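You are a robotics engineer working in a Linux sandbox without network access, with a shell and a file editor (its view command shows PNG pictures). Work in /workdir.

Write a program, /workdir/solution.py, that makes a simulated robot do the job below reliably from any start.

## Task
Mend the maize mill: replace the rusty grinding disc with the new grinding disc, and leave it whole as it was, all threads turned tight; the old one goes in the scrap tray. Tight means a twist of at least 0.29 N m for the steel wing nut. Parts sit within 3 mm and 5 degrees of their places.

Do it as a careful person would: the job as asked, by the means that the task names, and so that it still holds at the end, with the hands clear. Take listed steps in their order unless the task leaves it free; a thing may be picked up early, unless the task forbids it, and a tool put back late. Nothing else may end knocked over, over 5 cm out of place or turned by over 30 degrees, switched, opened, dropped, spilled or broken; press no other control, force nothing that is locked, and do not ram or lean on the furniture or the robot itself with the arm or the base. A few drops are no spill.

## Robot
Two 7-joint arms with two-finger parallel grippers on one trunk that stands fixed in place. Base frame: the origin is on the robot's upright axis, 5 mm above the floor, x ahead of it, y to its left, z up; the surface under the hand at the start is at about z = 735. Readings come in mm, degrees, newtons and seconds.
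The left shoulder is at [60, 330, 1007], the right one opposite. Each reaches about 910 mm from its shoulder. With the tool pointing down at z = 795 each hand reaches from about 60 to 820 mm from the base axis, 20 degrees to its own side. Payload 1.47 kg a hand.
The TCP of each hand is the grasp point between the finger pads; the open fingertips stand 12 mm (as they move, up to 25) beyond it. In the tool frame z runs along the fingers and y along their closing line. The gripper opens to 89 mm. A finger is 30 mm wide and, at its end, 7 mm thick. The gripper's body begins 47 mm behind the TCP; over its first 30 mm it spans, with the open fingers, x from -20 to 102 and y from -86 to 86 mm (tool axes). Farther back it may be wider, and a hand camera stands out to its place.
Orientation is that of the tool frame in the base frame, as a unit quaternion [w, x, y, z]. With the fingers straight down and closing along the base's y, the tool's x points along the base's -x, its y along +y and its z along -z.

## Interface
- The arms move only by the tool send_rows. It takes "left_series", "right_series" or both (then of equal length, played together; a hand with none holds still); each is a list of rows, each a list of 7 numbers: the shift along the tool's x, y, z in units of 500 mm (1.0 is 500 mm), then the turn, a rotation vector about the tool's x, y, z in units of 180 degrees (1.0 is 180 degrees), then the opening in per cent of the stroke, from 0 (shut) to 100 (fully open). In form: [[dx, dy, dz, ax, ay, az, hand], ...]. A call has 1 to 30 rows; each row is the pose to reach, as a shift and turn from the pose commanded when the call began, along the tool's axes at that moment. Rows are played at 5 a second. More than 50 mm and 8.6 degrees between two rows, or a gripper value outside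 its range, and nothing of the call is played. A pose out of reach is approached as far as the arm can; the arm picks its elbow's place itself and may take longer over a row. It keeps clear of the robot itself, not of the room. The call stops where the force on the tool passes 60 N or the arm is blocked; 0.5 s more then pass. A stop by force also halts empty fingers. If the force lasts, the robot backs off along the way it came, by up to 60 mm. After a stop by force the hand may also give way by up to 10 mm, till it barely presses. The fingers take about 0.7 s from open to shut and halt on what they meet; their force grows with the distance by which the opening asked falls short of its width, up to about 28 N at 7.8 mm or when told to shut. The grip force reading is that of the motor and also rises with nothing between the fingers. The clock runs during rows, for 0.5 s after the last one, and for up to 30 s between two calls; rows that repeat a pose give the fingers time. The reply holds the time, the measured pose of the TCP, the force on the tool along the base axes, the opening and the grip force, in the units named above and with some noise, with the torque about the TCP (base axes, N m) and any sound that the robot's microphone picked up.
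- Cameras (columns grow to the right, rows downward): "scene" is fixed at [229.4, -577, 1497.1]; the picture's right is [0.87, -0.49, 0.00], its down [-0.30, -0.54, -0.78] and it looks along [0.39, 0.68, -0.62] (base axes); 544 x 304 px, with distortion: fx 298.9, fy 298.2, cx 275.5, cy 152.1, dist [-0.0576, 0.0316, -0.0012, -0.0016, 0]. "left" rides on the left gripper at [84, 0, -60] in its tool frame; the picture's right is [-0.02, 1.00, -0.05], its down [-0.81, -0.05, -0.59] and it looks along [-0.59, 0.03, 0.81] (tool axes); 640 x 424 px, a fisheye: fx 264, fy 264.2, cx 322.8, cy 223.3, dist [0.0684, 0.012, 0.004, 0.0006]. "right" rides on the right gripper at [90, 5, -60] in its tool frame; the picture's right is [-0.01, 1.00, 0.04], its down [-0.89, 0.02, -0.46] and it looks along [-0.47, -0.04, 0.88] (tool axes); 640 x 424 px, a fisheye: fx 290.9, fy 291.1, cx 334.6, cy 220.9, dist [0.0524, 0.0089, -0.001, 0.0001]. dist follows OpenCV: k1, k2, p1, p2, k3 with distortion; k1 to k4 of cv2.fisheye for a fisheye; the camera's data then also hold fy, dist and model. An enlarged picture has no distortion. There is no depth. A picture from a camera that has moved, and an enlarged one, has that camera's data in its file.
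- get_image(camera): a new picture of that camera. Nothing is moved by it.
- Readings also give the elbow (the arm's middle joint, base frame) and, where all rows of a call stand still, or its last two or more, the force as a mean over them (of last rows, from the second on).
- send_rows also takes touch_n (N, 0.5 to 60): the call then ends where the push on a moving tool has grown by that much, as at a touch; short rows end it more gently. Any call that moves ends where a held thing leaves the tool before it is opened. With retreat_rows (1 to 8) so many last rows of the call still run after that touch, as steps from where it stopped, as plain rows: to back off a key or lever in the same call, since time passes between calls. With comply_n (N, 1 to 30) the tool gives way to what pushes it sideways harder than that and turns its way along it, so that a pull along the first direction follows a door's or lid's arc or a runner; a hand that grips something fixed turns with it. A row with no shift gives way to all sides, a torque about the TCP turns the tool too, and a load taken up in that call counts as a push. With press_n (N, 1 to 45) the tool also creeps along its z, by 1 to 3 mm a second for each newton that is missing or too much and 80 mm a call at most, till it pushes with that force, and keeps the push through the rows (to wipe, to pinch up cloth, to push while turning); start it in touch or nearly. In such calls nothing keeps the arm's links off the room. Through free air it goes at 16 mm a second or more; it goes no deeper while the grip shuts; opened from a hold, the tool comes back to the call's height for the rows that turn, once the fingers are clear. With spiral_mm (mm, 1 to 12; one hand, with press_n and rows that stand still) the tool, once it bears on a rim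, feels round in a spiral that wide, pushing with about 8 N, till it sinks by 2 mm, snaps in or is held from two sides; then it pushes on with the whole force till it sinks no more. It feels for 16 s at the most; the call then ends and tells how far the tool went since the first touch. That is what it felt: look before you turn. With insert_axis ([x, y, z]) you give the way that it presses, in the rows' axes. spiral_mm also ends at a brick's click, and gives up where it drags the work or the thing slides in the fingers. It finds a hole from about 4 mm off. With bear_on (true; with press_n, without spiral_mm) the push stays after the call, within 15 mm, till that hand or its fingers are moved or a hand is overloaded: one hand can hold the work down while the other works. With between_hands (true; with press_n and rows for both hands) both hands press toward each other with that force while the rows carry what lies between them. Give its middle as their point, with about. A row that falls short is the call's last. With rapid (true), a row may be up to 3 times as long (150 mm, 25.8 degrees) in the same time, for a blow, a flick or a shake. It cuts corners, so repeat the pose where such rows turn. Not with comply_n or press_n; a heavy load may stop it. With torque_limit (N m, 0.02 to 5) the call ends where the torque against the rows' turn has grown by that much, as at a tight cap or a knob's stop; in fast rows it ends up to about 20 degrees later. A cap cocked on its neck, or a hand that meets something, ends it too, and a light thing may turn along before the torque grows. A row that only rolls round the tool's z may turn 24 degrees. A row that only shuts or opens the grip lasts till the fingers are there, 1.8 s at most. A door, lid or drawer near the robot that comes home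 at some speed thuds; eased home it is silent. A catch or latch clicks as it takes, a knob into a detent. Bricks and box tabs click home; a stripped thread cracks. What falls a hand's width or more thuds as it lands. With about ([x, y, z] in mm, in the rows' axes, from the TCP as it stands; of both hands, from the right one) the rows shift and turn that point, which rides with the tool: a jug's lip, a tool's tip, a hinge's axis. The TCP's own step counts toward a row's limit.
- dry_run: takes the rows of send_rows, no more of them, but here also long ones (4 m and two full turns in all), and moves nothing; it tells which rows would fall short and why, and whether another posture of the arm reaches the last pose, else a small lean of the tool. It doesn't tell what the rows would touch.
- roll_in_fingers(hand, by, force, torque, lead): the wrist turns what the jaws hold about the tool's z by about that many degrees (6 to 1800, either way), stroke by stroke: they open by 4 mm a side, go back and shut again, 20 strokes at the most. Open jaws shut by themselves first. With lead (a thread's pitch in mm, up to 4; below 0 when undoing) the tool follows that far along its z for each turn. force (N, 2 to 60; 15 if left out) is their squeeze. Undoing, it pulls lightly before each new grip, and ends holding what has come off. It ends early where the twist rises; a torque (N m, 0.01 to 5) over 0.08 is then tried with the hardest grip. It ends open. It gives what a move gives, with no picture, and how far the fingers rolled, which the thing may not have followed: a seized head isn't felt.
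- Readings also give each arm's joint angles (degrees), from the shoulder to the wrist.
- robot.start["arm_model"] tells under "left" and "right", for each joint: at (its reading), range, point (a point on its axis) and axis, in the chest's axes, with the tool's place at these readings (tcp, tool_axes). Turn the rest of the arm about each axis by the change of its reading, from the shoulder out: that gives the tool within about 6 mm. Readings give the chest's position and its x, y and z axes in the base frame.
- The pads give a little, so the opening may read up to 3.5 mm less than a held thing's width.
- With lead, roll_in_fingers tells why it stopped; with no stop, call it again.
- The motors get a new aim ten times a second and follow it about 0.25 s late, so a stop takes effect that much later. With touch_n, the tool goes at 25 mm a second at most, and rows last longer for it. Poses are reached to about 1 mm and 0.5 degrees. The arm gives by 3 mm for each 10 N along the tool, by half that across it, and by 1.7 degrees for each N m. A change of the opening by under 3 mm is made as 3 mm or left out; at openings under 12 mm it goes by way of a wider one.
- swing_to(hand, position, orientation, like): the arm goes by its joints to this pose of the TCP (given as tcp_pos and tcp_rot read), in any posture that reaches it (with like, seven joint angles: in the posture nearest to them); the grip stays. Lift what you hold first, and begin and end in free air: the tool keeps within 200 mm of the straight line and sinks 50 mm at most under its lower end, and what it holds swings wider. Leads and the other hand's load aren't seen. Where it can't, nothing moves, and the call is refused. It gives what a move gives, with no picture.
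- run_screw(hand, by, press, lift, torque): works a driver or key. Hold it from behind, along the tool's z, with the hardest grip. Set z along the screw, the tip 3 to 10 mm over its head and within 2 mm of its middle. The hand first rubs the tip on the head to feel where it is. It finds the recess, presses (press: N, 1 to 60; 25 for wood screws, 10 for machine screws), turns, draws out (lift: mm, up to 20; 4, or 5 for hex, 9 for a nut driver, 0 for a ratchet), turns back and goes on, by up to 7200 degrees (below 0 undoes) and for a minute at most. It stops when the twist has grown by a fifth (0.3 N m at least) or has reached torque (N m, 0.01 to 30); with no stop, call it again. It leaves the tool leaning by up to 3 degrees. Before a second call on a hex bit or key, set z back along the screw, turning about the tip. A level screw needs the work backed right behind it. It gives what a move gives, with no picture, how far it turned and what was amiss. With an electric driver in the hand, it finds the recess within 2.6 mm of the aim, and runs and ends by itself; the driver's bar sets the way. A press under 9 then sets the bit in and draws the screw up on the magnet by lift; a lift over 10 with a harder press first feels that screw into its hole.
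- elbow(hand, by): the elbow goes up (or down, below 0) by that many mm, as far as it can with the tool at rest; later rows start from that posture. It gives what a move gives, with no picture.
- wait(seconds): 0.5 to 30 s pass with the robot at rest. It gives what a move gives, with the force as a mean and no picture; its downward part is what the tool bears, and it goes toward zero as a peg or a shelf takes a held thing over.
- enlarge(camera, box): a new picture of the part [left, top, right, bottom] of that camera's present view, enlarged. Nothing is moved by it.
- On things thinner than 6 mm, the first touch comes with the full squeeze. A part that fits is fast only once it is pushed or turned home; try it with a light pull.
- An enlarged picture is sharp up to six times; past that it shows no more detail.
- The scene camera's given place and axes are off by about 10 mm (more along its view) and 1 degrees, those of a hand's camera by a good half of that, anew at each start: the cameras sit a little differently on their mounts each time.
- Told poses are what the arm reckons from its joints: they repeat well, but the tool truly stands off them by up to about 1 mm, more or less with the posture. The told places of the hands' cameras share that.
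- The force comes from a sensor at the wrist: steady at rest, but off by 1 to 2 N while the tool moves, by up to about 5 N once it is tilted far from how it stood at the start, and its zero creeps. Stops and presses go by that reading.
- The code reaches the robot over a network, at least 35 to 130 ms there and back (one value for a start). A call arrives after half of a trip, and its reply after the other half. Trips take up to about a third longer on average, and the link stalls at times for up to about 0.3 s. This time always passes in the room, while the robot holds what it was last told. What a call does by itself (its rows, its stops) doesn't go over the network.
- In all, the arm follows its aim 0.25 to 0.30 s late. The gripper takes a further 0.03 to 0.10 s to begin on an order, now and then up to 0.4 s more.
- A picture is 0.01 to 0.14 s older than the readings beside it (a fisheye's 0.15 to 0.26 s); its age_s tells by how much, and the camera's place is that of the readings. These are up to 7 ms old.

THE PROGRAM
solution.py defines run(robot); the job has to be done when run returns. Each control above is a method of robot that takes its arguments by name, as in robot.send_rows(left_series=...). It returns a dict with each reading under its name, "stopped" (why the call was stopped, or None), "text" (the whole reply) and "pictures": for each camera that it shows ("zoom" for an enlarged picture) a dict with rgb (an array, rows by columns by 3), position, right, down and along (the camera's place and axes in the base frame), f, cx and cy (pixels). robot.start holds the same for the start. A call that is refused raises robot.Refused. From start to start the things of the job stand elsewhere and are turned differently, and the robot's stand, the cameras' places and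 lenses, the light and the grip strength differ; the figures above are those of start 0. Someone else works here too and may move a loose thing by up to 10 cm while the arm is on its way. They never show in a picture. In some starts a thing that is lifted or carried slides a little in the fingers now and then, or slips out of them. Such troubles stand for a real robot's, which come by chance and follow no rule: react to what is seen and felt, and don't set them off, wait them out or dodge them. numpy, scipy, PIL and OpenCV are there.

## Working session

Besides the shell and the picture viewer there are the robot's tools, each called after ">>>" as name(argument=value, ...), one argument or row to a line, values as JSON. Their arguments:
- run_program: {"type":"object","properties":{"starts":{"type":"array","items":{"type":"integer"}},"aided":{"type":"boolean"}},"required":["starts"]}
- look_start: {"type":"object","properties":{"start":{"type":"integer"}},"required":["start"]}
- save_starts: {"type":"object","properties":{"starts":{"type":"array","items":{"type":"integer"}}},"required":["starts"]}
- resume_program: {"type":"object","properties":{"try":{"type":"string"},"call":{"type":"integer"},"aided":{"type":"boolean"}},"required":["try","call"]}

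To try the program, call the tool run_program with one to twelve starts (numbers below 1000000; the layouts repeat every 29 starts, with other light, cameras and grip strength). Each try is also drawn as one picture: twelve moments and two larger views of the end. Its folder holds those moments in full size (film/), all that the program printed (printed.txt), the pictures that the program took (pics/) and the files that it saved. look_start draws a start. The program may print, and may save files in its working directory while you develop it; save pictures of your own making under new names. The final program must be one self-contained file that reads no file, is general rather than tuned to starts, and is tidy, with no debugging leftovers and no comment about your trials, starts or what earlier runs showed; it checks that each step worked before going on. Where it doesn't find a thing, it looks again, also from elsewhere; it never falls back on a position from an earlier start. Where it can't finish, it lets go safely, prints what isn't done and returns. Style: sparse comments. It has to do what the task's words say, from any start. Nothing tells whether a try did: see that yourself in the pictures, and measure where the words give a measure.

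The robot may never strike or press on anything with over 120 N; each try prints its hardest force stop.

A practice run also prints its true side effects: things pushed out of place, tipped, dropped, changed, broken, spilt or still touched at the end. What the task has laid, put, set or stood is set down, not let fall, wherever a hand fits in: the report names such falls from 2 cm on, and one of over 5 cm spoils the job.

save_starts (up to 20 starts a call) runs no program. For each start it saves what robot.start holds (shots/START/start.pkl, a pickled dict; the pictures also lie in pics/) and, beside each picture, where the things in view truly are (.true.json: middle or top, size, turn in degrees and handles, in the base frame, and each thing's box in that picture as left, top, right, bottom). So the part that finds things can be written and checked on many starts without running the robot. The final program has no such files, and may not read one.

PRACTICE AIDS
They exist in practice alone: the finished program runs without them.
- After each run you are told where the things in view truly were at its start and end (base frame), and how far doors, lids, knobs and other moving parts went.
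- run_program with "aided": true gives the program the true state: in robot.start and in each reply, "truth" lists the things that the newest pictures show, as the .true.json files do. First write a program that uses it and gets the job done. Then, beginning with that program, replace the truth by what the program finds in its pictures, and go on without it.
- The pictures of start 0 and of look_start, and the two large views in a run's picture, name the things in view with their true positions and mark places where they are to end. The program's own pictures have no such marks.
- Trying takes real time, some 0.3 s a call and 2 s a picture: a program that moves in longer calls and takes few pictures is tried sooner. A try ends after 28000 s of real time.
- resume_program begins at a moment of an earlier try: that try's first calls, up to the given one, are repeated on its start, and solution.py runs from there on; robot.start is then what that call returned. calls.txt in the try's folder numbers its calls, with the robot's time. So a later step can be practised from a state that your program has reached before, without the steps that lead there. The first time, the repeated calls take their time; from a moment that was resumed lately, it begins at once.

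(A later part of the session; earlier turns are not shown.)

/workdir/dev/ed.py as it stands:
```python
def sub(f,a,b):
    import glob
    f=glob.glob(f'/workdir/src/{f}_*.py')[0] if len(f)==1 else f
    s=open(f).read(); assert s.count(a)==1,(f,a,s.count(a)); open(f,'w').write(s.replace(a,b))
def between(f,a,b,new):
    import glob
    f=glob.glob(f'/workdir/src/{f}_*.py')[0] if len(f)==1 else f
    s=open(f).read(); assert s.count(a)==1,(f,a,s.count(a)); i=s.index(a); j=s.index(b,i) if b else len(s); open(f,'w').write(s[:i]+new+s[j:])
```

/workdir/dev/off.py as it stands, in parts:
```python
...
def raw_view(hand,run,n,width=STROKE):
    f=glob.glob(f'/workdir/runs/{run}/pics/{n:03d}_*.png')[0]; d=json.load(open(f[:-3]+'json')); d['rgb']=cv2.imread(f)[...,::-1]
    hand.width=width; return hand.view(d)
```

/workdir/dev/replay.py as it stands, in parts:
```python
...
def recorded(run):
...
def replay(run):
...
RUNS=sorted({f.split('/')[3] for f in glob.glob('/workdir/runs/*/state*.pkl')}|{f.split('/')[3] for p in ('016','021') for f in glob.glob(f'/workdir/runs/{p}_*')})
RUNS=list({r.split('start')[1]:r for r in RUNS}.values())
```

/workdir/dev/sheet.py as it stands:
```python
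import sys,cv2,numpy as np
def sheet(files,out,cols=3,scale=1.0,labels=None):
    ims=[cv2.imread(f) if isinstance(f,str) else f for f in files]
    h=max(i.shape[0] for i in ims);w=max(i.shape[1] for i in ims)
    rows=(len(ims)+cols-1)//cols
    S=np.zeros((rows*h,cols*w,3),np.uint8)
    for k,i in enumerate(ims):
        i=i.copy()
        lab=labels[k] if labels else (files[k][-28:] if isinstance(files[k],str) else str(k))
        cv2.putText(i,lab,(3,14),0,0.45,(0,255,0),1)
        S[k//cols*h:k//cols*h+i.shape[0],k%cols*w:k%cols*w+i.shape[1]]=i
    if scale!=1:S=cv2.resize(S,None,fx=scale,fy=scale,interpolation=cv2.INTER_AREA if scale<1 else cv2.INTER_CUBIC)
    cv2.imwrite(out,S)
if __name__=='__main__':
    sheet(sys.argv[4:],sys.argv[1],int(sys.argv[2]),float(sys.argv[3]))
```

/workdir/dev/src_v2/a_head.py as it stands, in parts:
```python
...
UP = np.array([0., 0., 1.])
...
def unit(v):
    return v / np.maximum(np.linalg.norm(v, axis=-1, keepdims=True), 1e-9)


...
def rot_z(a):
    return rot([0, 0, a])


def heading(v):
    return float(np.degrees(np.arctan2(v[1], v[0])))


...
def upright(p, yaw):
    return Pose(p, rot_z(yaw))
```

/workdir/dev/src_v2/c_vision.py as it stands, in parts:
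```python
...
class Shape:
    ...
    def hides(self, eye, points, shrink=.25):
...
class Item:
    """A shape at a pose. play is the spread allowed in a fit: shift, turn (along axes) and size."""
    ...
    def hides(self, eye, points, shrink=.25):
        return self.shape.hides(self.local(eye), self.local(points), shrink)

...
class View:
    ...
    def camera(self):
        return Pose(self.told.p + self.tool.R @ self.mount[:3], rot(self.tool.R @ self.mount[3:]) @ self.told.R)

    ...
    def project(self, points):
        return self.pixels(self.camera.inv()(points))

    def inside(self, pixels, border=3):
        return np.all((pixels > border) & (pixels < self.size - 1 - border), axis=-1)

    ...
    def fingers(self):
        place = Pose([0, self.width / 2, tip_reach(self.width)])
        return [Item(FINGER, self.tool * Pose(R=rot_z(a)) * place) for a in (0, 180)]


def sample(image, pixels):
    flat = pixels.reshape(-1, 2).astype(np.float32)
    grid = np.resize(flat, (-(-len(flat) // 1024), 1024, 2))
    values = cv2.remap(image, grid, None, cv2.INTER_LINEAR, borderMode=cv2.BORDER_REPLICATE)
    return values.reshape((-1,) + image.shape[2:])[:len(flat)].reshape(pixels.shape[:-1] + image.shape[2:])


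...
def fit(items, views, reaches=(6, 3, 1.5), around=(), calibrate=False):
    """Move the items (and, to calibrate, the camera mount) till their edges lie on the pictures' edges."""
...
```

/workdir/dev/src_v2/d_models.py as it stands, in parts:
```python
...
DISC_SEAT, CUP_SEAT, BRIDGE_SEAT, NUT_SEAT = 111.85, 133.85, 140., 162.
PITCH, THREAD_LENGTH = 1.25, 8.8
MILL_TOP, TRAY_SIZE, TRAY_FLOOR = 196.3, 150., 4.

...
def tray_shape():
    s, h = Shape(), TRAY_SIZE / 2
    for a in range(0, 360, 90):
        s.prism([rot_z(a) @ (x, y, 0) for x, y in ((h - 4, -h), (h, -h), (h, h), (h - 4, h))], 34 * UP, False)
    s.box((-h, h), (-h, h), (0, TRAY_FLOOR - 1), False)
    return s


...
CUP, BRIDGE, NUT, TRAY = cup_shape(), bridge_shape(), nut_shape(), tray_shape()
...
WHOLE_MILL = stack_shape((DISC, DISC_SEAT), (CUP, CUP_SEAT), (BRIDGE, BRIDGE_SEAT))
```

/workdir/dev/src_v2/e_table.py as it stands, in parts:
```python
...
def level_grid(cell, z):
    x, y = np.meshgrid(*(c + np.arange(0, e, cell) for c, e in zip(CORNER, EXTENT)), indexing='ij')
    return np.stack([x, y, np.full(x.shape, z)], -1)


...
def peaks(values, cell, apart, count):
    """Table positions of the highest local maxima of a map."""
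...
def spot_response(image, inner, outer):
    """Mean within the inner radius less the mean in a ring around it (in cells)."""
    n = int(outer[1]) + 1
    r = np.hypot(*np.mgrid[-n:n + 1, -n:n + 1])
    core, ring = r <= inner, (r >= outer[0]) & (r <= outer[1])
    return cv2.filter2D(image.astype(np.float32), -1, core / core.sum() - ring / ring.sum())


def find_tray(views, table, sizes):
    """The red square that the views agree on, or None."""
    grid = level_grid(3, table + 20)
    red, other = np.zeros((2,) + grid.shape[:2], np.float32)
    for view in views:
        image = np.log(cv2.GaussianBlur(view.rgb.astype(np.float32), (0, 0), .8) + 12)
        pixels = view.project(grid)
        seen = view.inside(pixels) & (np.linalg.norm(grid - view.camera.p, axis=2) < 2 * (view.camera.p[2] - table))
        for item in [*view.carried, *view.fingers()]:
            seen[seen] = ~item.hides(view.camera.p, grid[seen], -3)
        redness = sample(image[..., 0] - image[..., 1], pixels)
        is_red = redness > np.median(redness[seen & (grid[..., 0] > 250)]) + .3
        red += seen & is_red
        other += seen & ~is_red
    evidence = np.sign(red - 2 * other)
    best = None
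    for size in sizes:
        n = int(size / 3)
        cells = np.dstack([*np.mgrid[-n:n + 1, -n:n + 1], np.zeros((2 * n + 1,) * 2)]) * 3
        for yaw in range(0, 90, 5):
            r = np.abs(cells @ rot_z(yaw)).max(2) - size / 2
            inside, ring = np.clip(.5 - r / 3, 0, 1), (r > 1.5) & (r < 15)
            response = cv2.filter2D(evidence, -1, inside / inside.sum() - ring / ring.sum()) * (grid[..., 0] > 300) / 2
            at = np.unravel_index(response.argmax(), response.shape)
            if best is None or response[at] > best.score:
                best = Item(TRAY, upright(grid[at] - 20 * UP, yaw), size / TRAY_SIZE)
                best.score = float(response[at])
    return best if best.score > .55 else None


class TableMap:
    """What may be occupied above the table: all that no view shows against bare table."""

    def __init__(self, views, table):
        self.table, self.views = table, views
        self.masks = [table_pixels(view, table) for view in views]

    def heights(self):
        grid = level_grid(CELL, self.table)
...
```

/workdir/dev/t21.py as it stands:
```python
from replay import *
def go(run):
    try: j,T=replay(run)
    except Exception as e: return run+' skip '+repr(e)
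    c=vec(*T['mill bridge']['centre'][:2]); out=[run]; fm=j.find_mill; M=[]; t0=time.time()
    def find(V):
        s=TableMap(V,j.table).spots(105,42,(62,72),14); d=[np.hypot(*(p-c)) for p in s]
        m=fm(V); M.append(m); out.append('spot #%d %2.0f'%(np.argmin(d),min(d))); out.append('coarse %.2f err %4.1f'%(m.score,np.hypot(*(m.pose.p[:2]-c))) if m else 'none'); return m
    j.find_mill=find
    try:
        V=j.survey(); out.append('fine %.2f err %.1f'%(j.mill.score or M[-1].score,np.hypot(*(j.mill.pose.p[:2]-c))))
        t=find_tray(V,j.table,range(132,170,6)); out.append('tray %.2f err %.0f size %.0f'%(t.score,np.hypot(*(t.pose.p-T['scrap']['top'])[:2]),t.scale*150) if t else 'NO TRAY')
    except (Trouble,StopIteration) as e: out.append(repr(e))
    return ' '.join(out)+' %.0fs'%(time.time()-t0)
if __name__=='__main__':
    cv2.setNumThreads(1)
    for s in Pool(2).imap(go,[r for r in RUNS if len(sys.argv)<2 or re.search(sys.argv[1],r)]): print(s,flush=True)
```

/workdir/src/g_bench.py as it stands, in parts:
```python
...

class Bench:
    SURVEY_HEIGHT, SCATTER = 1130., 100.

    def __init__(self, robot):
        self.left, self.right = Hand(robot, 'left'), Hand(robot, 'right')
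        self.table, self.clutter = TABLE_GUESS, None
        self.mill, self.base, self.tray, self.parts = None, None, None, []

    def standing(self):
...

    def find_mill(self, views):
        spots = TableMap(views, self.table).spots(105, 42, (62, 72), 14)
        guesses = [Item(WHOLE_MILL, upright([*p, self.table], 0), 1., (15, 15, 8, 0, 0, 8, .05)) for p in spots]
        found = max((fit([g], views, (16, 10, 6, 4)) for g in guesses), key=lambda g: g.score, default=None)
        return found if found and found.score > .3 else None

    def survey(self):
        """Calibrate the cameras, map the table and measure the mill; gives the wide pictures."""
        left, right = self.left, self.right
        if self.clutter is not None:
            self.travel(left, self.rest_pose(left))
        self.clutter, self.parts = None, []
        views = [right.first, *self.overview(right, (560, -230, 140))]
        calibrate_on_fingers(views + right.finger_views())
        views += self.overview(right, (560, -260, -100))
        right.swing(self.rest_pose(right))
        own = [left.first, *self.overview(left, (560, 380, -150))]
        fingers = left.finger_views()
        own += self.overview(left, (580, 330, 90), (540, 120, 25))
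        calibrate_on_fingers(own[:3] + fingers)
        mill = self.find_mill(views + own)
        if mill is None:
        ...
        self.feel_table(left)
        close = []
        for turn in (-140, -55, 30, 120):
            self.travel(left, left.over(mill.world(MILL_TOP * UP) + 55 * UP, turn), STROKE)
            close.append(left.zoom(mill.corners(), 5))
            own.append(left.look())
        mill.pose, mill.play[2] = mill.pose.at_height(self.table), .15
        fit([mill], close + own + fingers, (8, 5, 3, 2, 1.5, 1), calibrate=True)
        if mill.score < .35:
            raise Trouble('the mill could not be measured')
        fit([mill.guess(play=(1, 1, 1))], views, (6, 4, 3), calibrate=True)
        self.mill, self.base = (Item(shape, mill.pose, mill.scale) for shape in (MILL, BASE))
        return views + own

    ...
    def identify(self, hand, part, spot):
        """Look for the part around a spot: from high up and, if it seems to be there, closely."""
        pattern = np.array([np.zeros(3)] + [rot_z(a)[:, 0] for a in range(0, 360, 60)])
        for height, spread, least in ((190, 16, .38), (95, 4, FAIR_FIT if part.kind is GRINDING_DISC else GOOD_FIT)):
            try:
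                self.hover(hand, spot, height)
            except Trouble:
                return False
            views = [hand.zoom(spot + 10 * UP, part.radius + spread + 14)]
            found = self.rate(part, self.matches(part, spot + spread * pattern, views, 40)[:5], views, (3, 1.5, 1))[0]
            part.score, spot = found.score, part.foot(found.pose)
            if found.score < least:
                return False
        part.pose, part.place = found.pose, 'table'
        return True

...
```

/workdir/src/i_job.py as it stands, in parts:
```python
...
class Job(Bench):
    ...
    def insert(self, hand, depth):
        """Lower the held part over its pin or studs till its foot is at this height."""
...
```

View /workdir/dev/s.jpg

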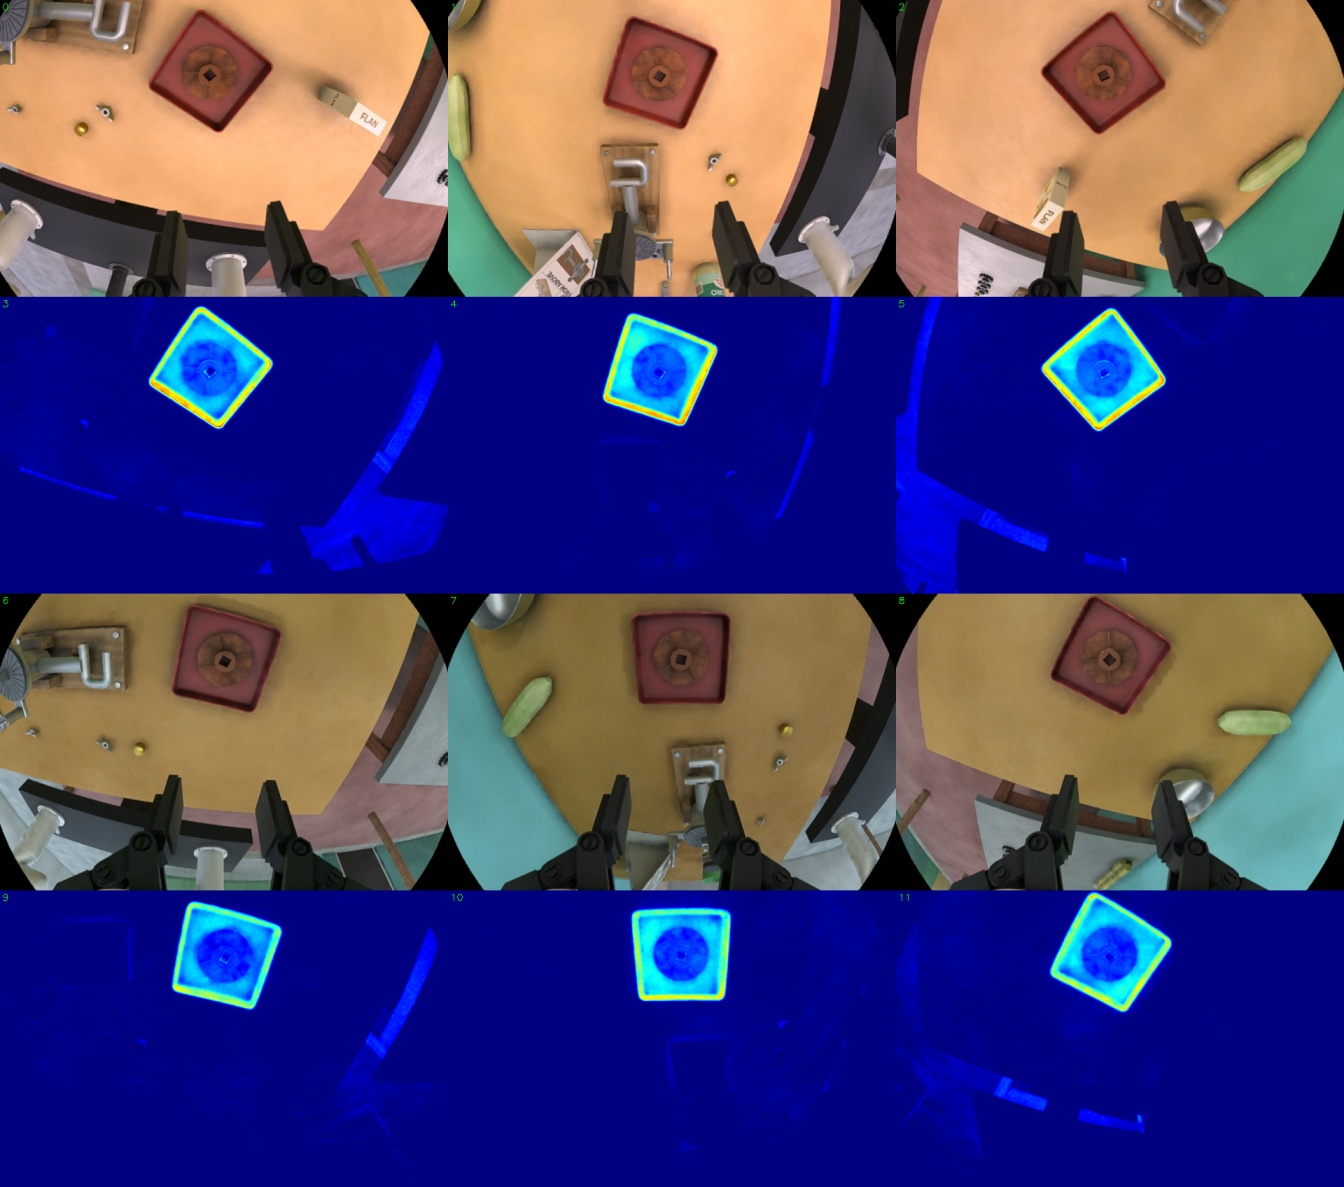

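```bash
cd /workdir; python - <<'E'
import sys; sys.path.insert(0,'dev')
from ed import *
between('e','def find_tray(','class TableMap:','''def redness(views, grid):
    """For each view, how much redder than the table it shows each point; masked where it doesn't show it."""
    maps = []
    for view in views:
        image = np.log(cv2.GaussianBlur(view.rgb.astype(np.float32), (0, 0), .8) + 12)
        eye, pixels = view.camera.p, view.project(grid)
        seen = view.inside(pixels) & (unit(eye - grid)[..., 2] > .5) & (grid[..., 0] > 250)
        for item in [*view.carried, *view.fingers()]:
            seen[seen] = ~item.hides(eye, grid[seen], -3)
        red = np.ma.array(sample(image[..., 0] - image[..., 1], pixels), mask=~seen)
        maps.append(red - np.ma.median(red))
    return np.ma.stack(maps)


def rusty_spots(views, z):
    """Places where the views agree on a reddish round of a disc's size at this height."""
    red = redness(views, level_grid(3, z))
    return peaks(spot_response(red.filled(0).sum(0) / np.maximum(red.count(0), 4), 14, (17, 21)), 3, 60, 5)


def find_tray(views, table, sizes):
    """The red square frame that the views agree on, or None."""
    grid = level_grid(3, table + 20)
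    evidence = np.sign(np.ma.where(redness(views, grid) > .2, 1., -2.).filled(0).sum(0)).astype(np.float32)
    best = None
    for size in sizes:
        n = int(size / 3)
        cells = np.dstack([*np.mgrid[-n:n + 1, -n:n + 1], np.zeros((2 * n + 1,) * 2)]) * 3
        for yaw in range(0, 90, 5):
            r = np.abs(cells @ rot_z(yaw)).max(2) - size / 2
            frame, ring = np.clip(.5 - r / 3, 0, 1) * (r > -18), (r > 1.5) & (r < 15)
            response = cv2.filter2D(evidence, -1, frame / frame.sum() - ring / ring.sum()) * (grid[..., 0] > 300) / 2
            at = np.unravel_index(response.argmax(), response.shape)
            if best is None or response[at] > best.score:
                best = Item(TRAY, upright(grid[at] - 20 * UP, yaw), size / TRAY_SIZE)
                best.score = float(response[at])
    return best if best.score > .55 else None


''')
between('g','    def find_mill(','    def survey(','''    def find_mill(self, views):
        spots = rusty_spots(views, self.table + DISC_SEAT + 5) + TableMap(views, self.table).spots(105, 42, (62, 72), 8)
        for spread in (0, 18):
            starts = {(*(p + spread * d[:2]), self.table) for p in spots for d in HEXAGON}
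            guesses = [Item(WHOLE_MILL, upright(p, 0), 1., (15, 15, 8, 0, 0, 8, .05)) for p in starts]
            found = max((fit([g], views, (16, 10, 6, 4)) for g in guesses), key=lambda g: g.score, default=None)
            if found and found.score > .39:
                return found
        return None

''')
sub('a','''def heading(v):''','''def heading(v):''')
sub('g','''        pattern = np.array([np.zeros(3)] + [rot_z(a)[:, 0] for a in range(0, 360, 60)])
''','')
sub('g','spot + spread * pattern','spot + spread * HEXAGON')
sub('g','''class Bench:''','''HEXAGON = np.array([np.zeros(3)] + [rot_z(a)[:, 0] for a in range(0, 360, 60)])


class Bench:''')
sub('g','''        self.clutter, self.parts = None, []
''','''        self.clutter, self.parts = None, []
        left.mount[:] = right.mount[:] = 0
''')
sub('g','if mill.score < .35:','if mill.score < .45:')
E
cd dev; OMP_NUM_THREADS=1 OPENBLAS_NUM_THREADS=1 timeout 570 python t21.py
```

```text
009_start16 spot #1 15 coarse 0.58 err  0.6 fine 0.63 err 0.2 tray 0.90 err 1 size 150 12s
009_start24 spot #0  8 coarse 0.53 err  0.2 fine 0.61 err 0.4 tray 0.93 err 1 size 156 12s
010_start39 spot #9 48 coarse 0.52 err  1.1 fine 0.57 err 1.0 tray 0.92 err 2 size 150 12s
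010_start4 spot #0  7 coarse 0.56 err  0.2 fine 0.63 err 0.2 tray 0.90 err 1 size 162 11s
009_start7 spot #0 16 coarse 0.55 err  1.0 fine 0.62 err 0.7 tray 0.83 err 3 size 162 12s
010_start8 spot #4 28 coarse 0.50 err  1.0 fine 0.58 err 1.9 tray 0.93 err 2 size 162 12s
012_start105 skip TypeError("'NoneType' object is not subscriptable")
010_start106 spot #1 17 coarse 0.54 err  0.4 fine 0.57 err 0.1 tray 0.88 err 1 size 156 12s
013_start109 skip TypeError("'NoneType' object is not subscriptable")
014_start112 spot #1 15 coarse 0.48 err  0.7 fine 0.55 err 0.6 tray 0.90 err 3 size 150 12s
014_start115 spot #0 20 coarse 0.48 err  0.6 fine 0.57 err 0.3 tray 0.89 err 2 size 156 12s
014_start118 spot #1 15 coarse 0.51 err  0.7 fine 0.62 err 0.4 tray 0.89 err 2 size 162 12s
015_start116 spot #8 32 coarse 0.47 err  1.3 fine 0.51 err 0.4 tray 0.92 err 2 size 144 12s
015_start117 spot #0  8 coarse 0.52 err  1.9 fine 0.59 err 0.9 tray 0.91 err 1 size 150 12s
015_start119 spot #0 18 coarse 0.52 err  0.5 fine 0.59 err 1.5 tray 0.90 err 2 size 138 12s
015_start121 spot #3  6 coarse 0.53 err  0.9 fine 0.60 err 0.5 tray 0.85 err 0 size 162 12s
015_start122 spot #2  9 coarse 0.49 err  0.6 fine 0.55 err 0.2 tray 0.86 err 2 size 150 12s
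015_start125 spot #1  9 coarse 0.47 err  1.6 fine 0.56 err 1.8 tray 0.87 err 5 size 162 12s
015_start127 spot #1  7 coarse 0.51 err  1.5 fine 0.62 err 0.4 tray 0.86 err 1 size 162 12s
015_start128 spot #1  6 coarse 0.52 err  2.0 fine 0.58 err 1.7 tray 0.90 err 1 size 150 12s
015_start129 spot #2 28 coarse 0.45 err  1.9 fine 0.60 err 0.4 tray 0.90 err 2 size 150 12s
015_start130 spot #0 15 coarse 0.52 err  1.3 fine 0.57 err 0.7 tray 0.92 err 4 size 144 12s
015_start131 spot #3  6 coarse 0.43 err  1.1 fine 0.55 err 0.7 tray 0.87 err 3 size 162 12s
015_start133 spot #2  8 coarse 0.53 err  0.1 fine 0.55 err 0.2 tray 0.94 err 1 size 144 12s
016_start205 spot #0 15 coarse 0.52 err  0.7 fine 0.60 err 0.4 tray 0.90 err 2 size 162 12s
016_start208 spot #3 13 coarse 0.51 err  1.1 fine 0.58 err 0.4 tray 0.86 err 3 size 162 12s
016_start212 spot #1  9 coarse 0.43 err  2.3 fine 0.62 err 0.1 tray 0.90 err 2 size 162 12s
016_start217 spot #0 16 coarse 0.50 err  0.5 fine 0.60 err 1.7 tray 0.90 err 2 size 150 12s
016_start222 spot #0 17 coarse 0.49 err  2.8 fine 0.56 err 0.9 tray 0.89 err 0 size 162 12s
016_start223 spot #5 25 coarse 0.45 err  2.1 fine 0.58 err 0.6 tray 0.86 err 3 size 156 12s
016_start224 spot #3  8 coarse 0.58 err  1.1 fine 0.64 err 0.7 tray 0.90 err 1 size 162 12s
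016_start226 spot #1 15 coarse 0.45 err  2.6 fine 0.55 err 0.8 tray 0.92 err 1 size 150 11s
016_start228 spot #1 13 coarse 0.46 err  1.2 fine 0.62 err 0.7 tray 0.90 err 1 size 150 11s
016_start229 spot #2 14 coarse 0.51 err  1.4 fine 0.55 err 0.6 tray 0.89 err 2 size 144 11s
016_start230 spot #4 27 coarse 0.43 err  1.5 fine 0.59 err 1.0 tray 0.93 err 1 size 150 12s
016_start231 spot #1 16 coarse 0.46 err  2.3 fine 0.58 err 0.2 tray 0.91 err 1 size 156 12s
020_start20 spot #5  5 coarse 0.53 err  0.3 fine 0.61 err 0.5 tray 0.84 err 1 size 156 12s
020_start23 spot #2  9 coarse 0.56 err  0.5 fine 0.63 err 0.7 tray 0.93 err 1 size 144 12s
020_start26 spot #2 11 coarse 0.49 err  1.2 fine 0.56 err 1.0 tray 0.89 err 1 size 144 12s
020_start9 spot #1  7 coarse 0.54 err  1.2 fine 0.59 err 0.9 tray 0.90 err 2 size 162 11s
020_start14 spot #0 14 coarse 0.54 err  1.6 fine 0.61 err 0.8 tray 0.90 err 4 size 144 11s
020_start3 spot #0 14 coarse 0.55 err  1.0 fine 0.60 err 0.3 tray 0.86 err 5 size 138 11s
021_start300 spot #9 31 coarse 0.57 err  0.5 fine 0.62 err 0.6 tray 0.93 err 1 size 150 11s
021_start301 spot #2  9 coarse 0.52 err  2.3 fine 0.58 err 0.9 tray 0.84 err 3 size 168 11s
021_start302 spot #0  4 coarse 0.54 err  1.8 fine 0.59 err 1.4 tray 0.89 err 3 size 150 11s
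021_start303 spot #1 13 coarse 0.46 err  3.7 fine 0.60 err 0.6 tray 0.90 err 2 size 144 12s
021_start304 spot #0 16 coarse 0.52 err  0.0 fine 0.61 err 0.1 tray 0.91 err 2 size 144 12s
021_start305 spot #5 25 coarse 0.43 err  3.3 fine 0.60 err 0.8 tray 0.91 err 2 size 162 12s
021_start306 spot #1 10 coarse 0.48 err  1.3 fine 0.54 err 0.9 tray 0.93 err 2 size 150 12s
021_start307 spot #1  7 coarse 0.55 err  1.0 fine 0.60 err 0.9 tray 0.94 err 3 size 144 12s
021_start308 spot #1 17 coarse 0.47 err  2.6 fine 0.54 err 0.6 tray 0.93 err 2 size 156 11s
021_start309 spot #1 20 coarse 0.55 err  2.1 fine 0.62 err 1.4 tray 0.88 err 2 size 156 12s
021_start310 spot #5 27 coarse 0.48 err  1.3 fine 0.58 err 0.4 tray 0.88 err 1 size 150 11s
021_start311 spot #3 10 coarse 0.52 err  0.6 fine 0.62 err 0.6 tray 0.91 err 2 size 162 11s
```

```bash
cd /workdir; python - <<'E'
import sys; sys.path.insert(0,'dev')
from ed import *
sub('g','for spread in (0, 18):','for spread, least in ((0, .39), (18, .33)):')
sub('g','found.score > .39:','found.score > least:')
E
cd dev; cat > t25.py <<'E'
from replay import *
def go(run):
    j,P,T=recorded(run); j.table=T['new grinding disc']['foot_top_z'][0]; out=[run]
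    for f in sorted(glob.glob(f'/workdir/runs/{run}/pics/*_right.png')):
        n=int(f.split('/')[-1][:3])
        if n>100:
            v=raw_view(j.right,run,n,47); t=find_tray([v],j.table,[T['scrap']['size'][0]])
            out.append('%d: '%n+('%.2f err %.0f |'%(t.score,np.hypot(*(t.pose.p-T['scrap']['top'])[:2])) if t else 'NONE |'))
    return ' '.join(out)
for r in RUNS:
    if r[:3] in('016','021'): print(go(r))
E
python t25.py
```

```text
016_start205 292: NONE | 295: 0.58 err 2 | 298: NONE | 313: NONE | 325: NONE |
016_start208 331: 0.60 err 3 | 342: 0.63 err 0 |
016_start212 327: 0.70 err 9 | 339: 0.76 err 10 |
016_start217 297: 0.64 err 13 | 300: 0.56 err 555 | 304: 0.56 err 6 | 318: 0.74 err 7 | 330: 0.73 err 9 |
016_start222 306: 0.61 err 8 | 316: 0.61 err 8 |
016_start223
016_start224 318: 0.72 err 8 | 329: 0.77 err 6 |
016_start226 262: 0.77 err 2 | 274: 0.77 err 5 |
016_start228 347: 0.74 err 1 | 358: 0.75 err 2 |
016_start229 292: 0.73 err 4 | 304: 0.72 err 4 |
016_start230 299: 0.67 err 4 | 303: 0.69 err 4 | 306: 0.61 err 9 | 321: 0.57 err 4 | 332: 0.63 err 1 |
016_start231 400: NONE | 403: 0.60 err 4 | 407: 0.61 err 7 | 422: 0.75 err 6 | 433: 0.77 err 6 |
021_start300 336: 0.76 err 5 | 347: 0.77 err 5 |
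021_start301 316: 0.83 err 3 | 328: 0.89 err 3 |
021_start302 304: 0.63 err 4 | 316: 0.68 err 2 |
021_start303 301: 0.72 err 9 | 313: 0.71 err 9 | 316: 0.72 err 8 | 319: 0.72 err 9 | 324: 0.71 err 9 | 328: 0.72 err 8 | 331: 0.73 err 9 | 336: 0.71 err 9 | 339: 0.71 err 10 | 344: 0.72 err 9 | 349: 0.72 err 9 | 352: 0.72 err 10 | 355: 0.73 err 9 | 361: 0.71 err 9 | 364: 0.72 err 10 | 368: 0.72 err 8 | 373: 0.72 err 9 | 376: 0.71 err 10 | 380: 0.72 err 8 |
021_start304 288: 0.60 err 6 | 300: 0.61 err 6 |
021_start305 147: 0.70 err 8 | 157: 0.62 err 13 |
021_start306 287: 0.83 err 6 | 299: 0.84 err 6 |
021_start307 291: 0.76 err 3 | 303: 0.75 err 3 |
021_start308 271: 0.70 err 2 | 283: 0.73 err 4 |
021_start309 292: 0.80 err 5 | 303: 0.78 err 5 |
021_start310 354: 0.81 err 9 | 366: 0.81 err 9 | 369: 0.82 err 8 | 373: 0.78 err 12 | 379: 0.81 err 10 | 382: 0.81 err 8 | 386: 0.79 err 12 | 391: 0.81 err 9 | 394: 0.81 err 8 | 399: 0.78 err 12 | 404: 0.81 err 6 | 407: 0.82 err 8 | 411: 0.79 err 12 | 416: 0.80 err 10 | 420: 0.81 err 8 | 424: 0.77 err 10 | 429: 0.80 err 6 | 432: 0.82 err 8 | 436: 0.78 err 12 |
021_start311 312: 0.67 err 12 | 324: 0.74 err 10 |
```

```bash
cd /workdir/runs/021_start308; cat printed.txt; ls pics/*.png | sed 's/pics.//' | tr '\n' ' '; grep -n "left the tool" calls.txt | head; head -5 calls.txt
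```

```text
Trying again: the bridge slipped out of the fingers.
Trying again: the bridge was not found.
Trying again: the bridge was not found.
Trying again: the bridge was not found.
Trying again: the bridge was not found.
Giving up: the bridge was not found.
Not done: put on the bridge; screw on the near wing nut; screw on the far wing nut; go over the near wing nut again.
000_left.png 000_right.png 000_scene.png 003_right.png 006_zoom.png 008_zoom.png 010_zoom.png 014_right.png 020_left.png 023_zoom.png 025_zoom.png 027_zoom.png 031_left.png 034_left.png 045_zoom.png 046_left.png 050_zoom.png 051_left.png 055_zoom.png 056_left.png 060_zoom.png 061_left.png 065_zoom.png 069_zoom.png 073_zoom.png 087_zoom.png 133_zoom.png 136_zoom.png 142_zoom.png 145_zoom.png 159_zoom.png 197_zoom.png 201_zoom.png 206_zoom.png 209_zoom.png 215_zoom.png 218_zoom.png 224_zoom.png 227_zoom.png 232_zoom.png 236_zoom.png 241_zoom.png 244_zoom.png 249_zoom.png 252_zoom.png 257_zoom.png 263_zoom.png 268_zoom.png 271_right.png 274_zoom.png 280_zoom.png 283_right.png 289_zoom.png 294_zoom.png 298_zoom.png 300_zoom.png 301_left.png 308_zoom.png 311_zoom.png 316_zoom.png 319_zoom.png 321_zoom.png 322_left.png 329_zoom.png 332_zoom.png 338_zoom.png 342_zoom.png 346_left.png 347_zoom.png 350_left.png 351_zoom.png 355_left.png 356_zoom.png 359_zoom.png 363_zoom.png 366_zoom.png 369_zoom.png 373_zoom.png 376_zoom.png 382_left.png 383_zoom.png 386_left.png 387_zoom.png 391_left.png 392_zoom.png 395_zoom.png 398_zoom.png 404_zoom.png 408_zoom.png 411_left.png 412_zoom.png 415_left.png 416_zoom.png 420_left.png 421_zoom.png 424_zoom.png 428_zoom.png 431_zoom.png 434_zoom.png 437_zoom.png 441_zoom.png 444_zoom.png 447_left.png 448_zoom.png 451_left.png 452_zoom.png 456_left.png 457_zoom.png 461_zoom.png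 467_zoom.png 470_zoom.png 473_zoom.png 476_left.png 477_zoom.png 481_left.png 482_zoom.png 486_left.png 487_zoom.png 490_zoom.png 493_zoom.png 496_zoom.png 499_zoom.png 504_zoom.png 507_zoom.png 513_left.png 514_zoom.png 517_left.png 518_zoom.png 521_left.png 522_zoom.png 526_zoom.png 529_zoom.png 532_zoom.png 538_zoom.png 541_zoom.png 544_left.png 545_zoom.png 549_left.png 550_zoom.png 554_left.png 555_zoom.png 558_zoom.png 561_zoom.png 564_zoom.png 567_zoom.png 571_zoom.png 574_zoom.png 580_left.png 581_zoom.png 584_left.png 585_zoom.png 589_left.png 590_zoom.png 593_zoom.png 596_zoom.png 603_zoom.png 606_zoom.png 609_left.png 610_zoom.png 613_left.png 614_zoom.png 617_left.png 618_zoom.png 621_zoom.png 624_zoom.png 628_zoom.png 631_zoom.png 634_zoom.png 637_zoom.png 643_left.png 644_zoom.png 647_left.png 648_zoom.png 652_left.png 653_zoom.png 657_zoom.png 663_zoom.png 666_zoom.png 1 2.2 s swing_to
2 4.1 s send_rows
3 4.3 s get_image
4 5.9 s send_rows
5 6.1 s enlarge
```

```bash
cd /workdir; python - <<'E'
import sys; sys.path.insert(0,'dev')
from ed import *
sub('e','grid = level_grid(3, table + 20)','grid = level_grid(3, table + TRAY_RIM)')
sub('e','upright(grid[at] - 20 * UP, yaw)','upright(grid[at] - TRAY_RIM * UP, yaw)')
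sub('d','MILL_TOP, TRAY_SIZE, TRAY_FLOOR = 196.3, 150., 4.','MILL_TOP, TRAY_SIZE, TRAY_FLOOR, TRAY_RIM = 196.3, 150., 4., 34.')
sub('d','34 * UP, False','TRAY_RIM * UP, False')
E
cd dev; cat > t25.py <<'E'
from replay import *
def go(run):
    j,T=replay(run); out=[run]
    V=j.survey(); t0=find_tray(V,j.table,range(132,170,6)); out.append('survey %.2f err %.0f size %.0f true %s |'%(t0.score,np.hypot(*(t0.pose.p-T['scrap']['top'])[:2]),t0.scale*150,T['scrap']['size']))
    for f in [f for f in sorted(glob.glob(f'/workdir/runs/{run}/pics/*_right.png')) if int(f.split('/')[-1][:3])>100][:5]:
        n=int(f.split('/')[-1][:3])
        v=raw_view(j.right,run,n,47); t=find_tray([v],j.table,[t0.scale*150])
        out.append('%d: '%n+('%.2f err %.0f |'%(t.score,np.hypot(*(t.pose.p-T['scrap']['top'])[:2])) if t else 'NONE |'))
    return ' '.join(out)
if __name__=='__main__':
    cv2.setNumThreads(1)
    for s in Pool(2).imap(go,[r for r in RUNS if r[:3] in('016','021')]): print(s,flush=True)
E
OMP_NUM_THREADS=1 OPENBLAS_NUM_THREADS=1 python t25.py; cd ../runs/021_start308/pics; python /workdir/dev/sheet.py /workdir/dev/s.jpg 4 .6 332_zoom.png 338_zoom.png 342_zoom.png 346_left.png 347_zoom.png 350_left.png 351_zoom.png 355_left.png 356_zoom.png 359_zoom.png 363_zoom.png 366_zoom.png 369_zoom.png 373_zoom.png 376_zoom.png 382_left.png
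```

```text
016_start205 survey 0.93 err 7 size 150 true [149.0, 149.0] | 292: 0.89 err 7 | 295: 0.68 err 1 | 298: 0.86 err 8 | 313: 0.95 err 2 | 325: 0.95 err 2 |
016_start208 survey 0.83 err 17 size 150 true [154.0, 154.0] | 331: 0.75 err 0 | 342: 0.81 err 0 |
016_start212 survey 0.90 err 6 size 150 true [151.0, 151.0] | 327: 0.87 err 2 | 339: 0.95 err 2 |
016_start217 survey 0.95 err 3 size 138 true [137.0, 137.0] | 297: 0.81 err 5 | 300: 0.55 err 4 | 304: 0.74 err 7 | 318: 0.94 err 2 | 330: 0.94 err 2 |
016_start222 survey 0.82 err 9 size 150 true [149.0, 149.0] | 306: 0.97 err 0 | 316: 0.98 err 0 |
016_start223 survey 0.80 err 10 size 144 true [145.0, 145.0] |
016_start224 survey 0.88 err 9 size 150 true [151.0, 151.0] | 318: 0.88 err 3 | 329: 0.95 err 3 |
016_start226 survey 0.90 err 10 size 138 true [138.0, 138.0] | 262: 0.89 err 1 | 274: 0.89 err 1 |
016_start228 survey 0.95 err 6 size 138 true [143.0, 143.0] | 347: 0.85 err 1 | 358: 0.87 err 1 |
016_start229 survey 0.86 err 7 size 132 true [134.0, 134.0] | 292: 0.93 err 2 | 304: 0.93 err 2 |
016_start230 survey 0.91 err 5 size 144 true [145.0, 145.0] | 299: 0.90 err 2 | 303: 0.87 err 5 | 306: 0.80 err 9 | 321: 0.80 err 1 | 332: 0.89 err 1 |
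016_start231 survey 0.85 err 9 size 144 true [145.0, 145.0] | 400: NONE | 403: 0.61 err 9 | 407: 0.74 err 14 | 422: 0.89 err 2 | 433: 0.92 err 2 |
021_start300 survey 0.89 err 9 size 138 true [142.0, 142.0] | 336: 0.89 err 2 | 347: 0.89 err 2 |
021_start301 survey 0.83 err 13 size 156 true [154.0, 154.0] | 316: 0.80 err 3 | 328: 0.85 err 1 |
021_start302 survey 0.86 err 8 size 144 true [143.0, 143.0] | 304: 0.80 err 1 | 316: 0.88 err 1 |
021_start303 survey 0.91 err 3 size 132 true [137.0, 137.0] | 301: 0.87 err 2 | 313: 0.86 err 2 | 316: 0.87 err 3 | 319: 0.87 err 1 | 324: 0.86 err 2 |
021_start304 survey 0.92 err 6 size 138 true [137.0, 137.0] | 288: 0.89 err 2 | 300: 0.90 err 2 |
021_start305 survey 0.92 err 11 size 150 true [152.0, 152.0] | 147: 0.86 err 7 | 157: 0.86 err 8 |
021_start306 survey 0.88 err 11 size 138 true [144.0, 144.0] | 287: 0.85 err 2 | 299: 0.85 err 1 |
021_start307 survey 0.91 err 9 size 138 true [138.0, 138.0] | 291: 0.96 err 3 | 303: 0.96 err 3 |
021_start308 survey 0.88 err 8 size 144 true [148.0, 148.0] | 271: 0.76 err 2 | 283: 0.78 err 1 |
021_start309 survey 0.88 err 7 size 150 true [149.0, 149.0] | 292: 0.96 err 4 | 303: 0.96 err 1 |
021_start310 survey 0.88 err 6 size 144 true [145.0, 145.0] | 354: 0.94 err 4 | 366: 0.94 err 4 | 369: 0.93 err 3 | 373: 0.93 err 1 | 379: 0.92 err 4 |
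021_start311 survey 0.90 err 9 size 150 true [151.0, 151.0] | 312: 0.82 err 4 | 324: 0.95 err 4 |
```

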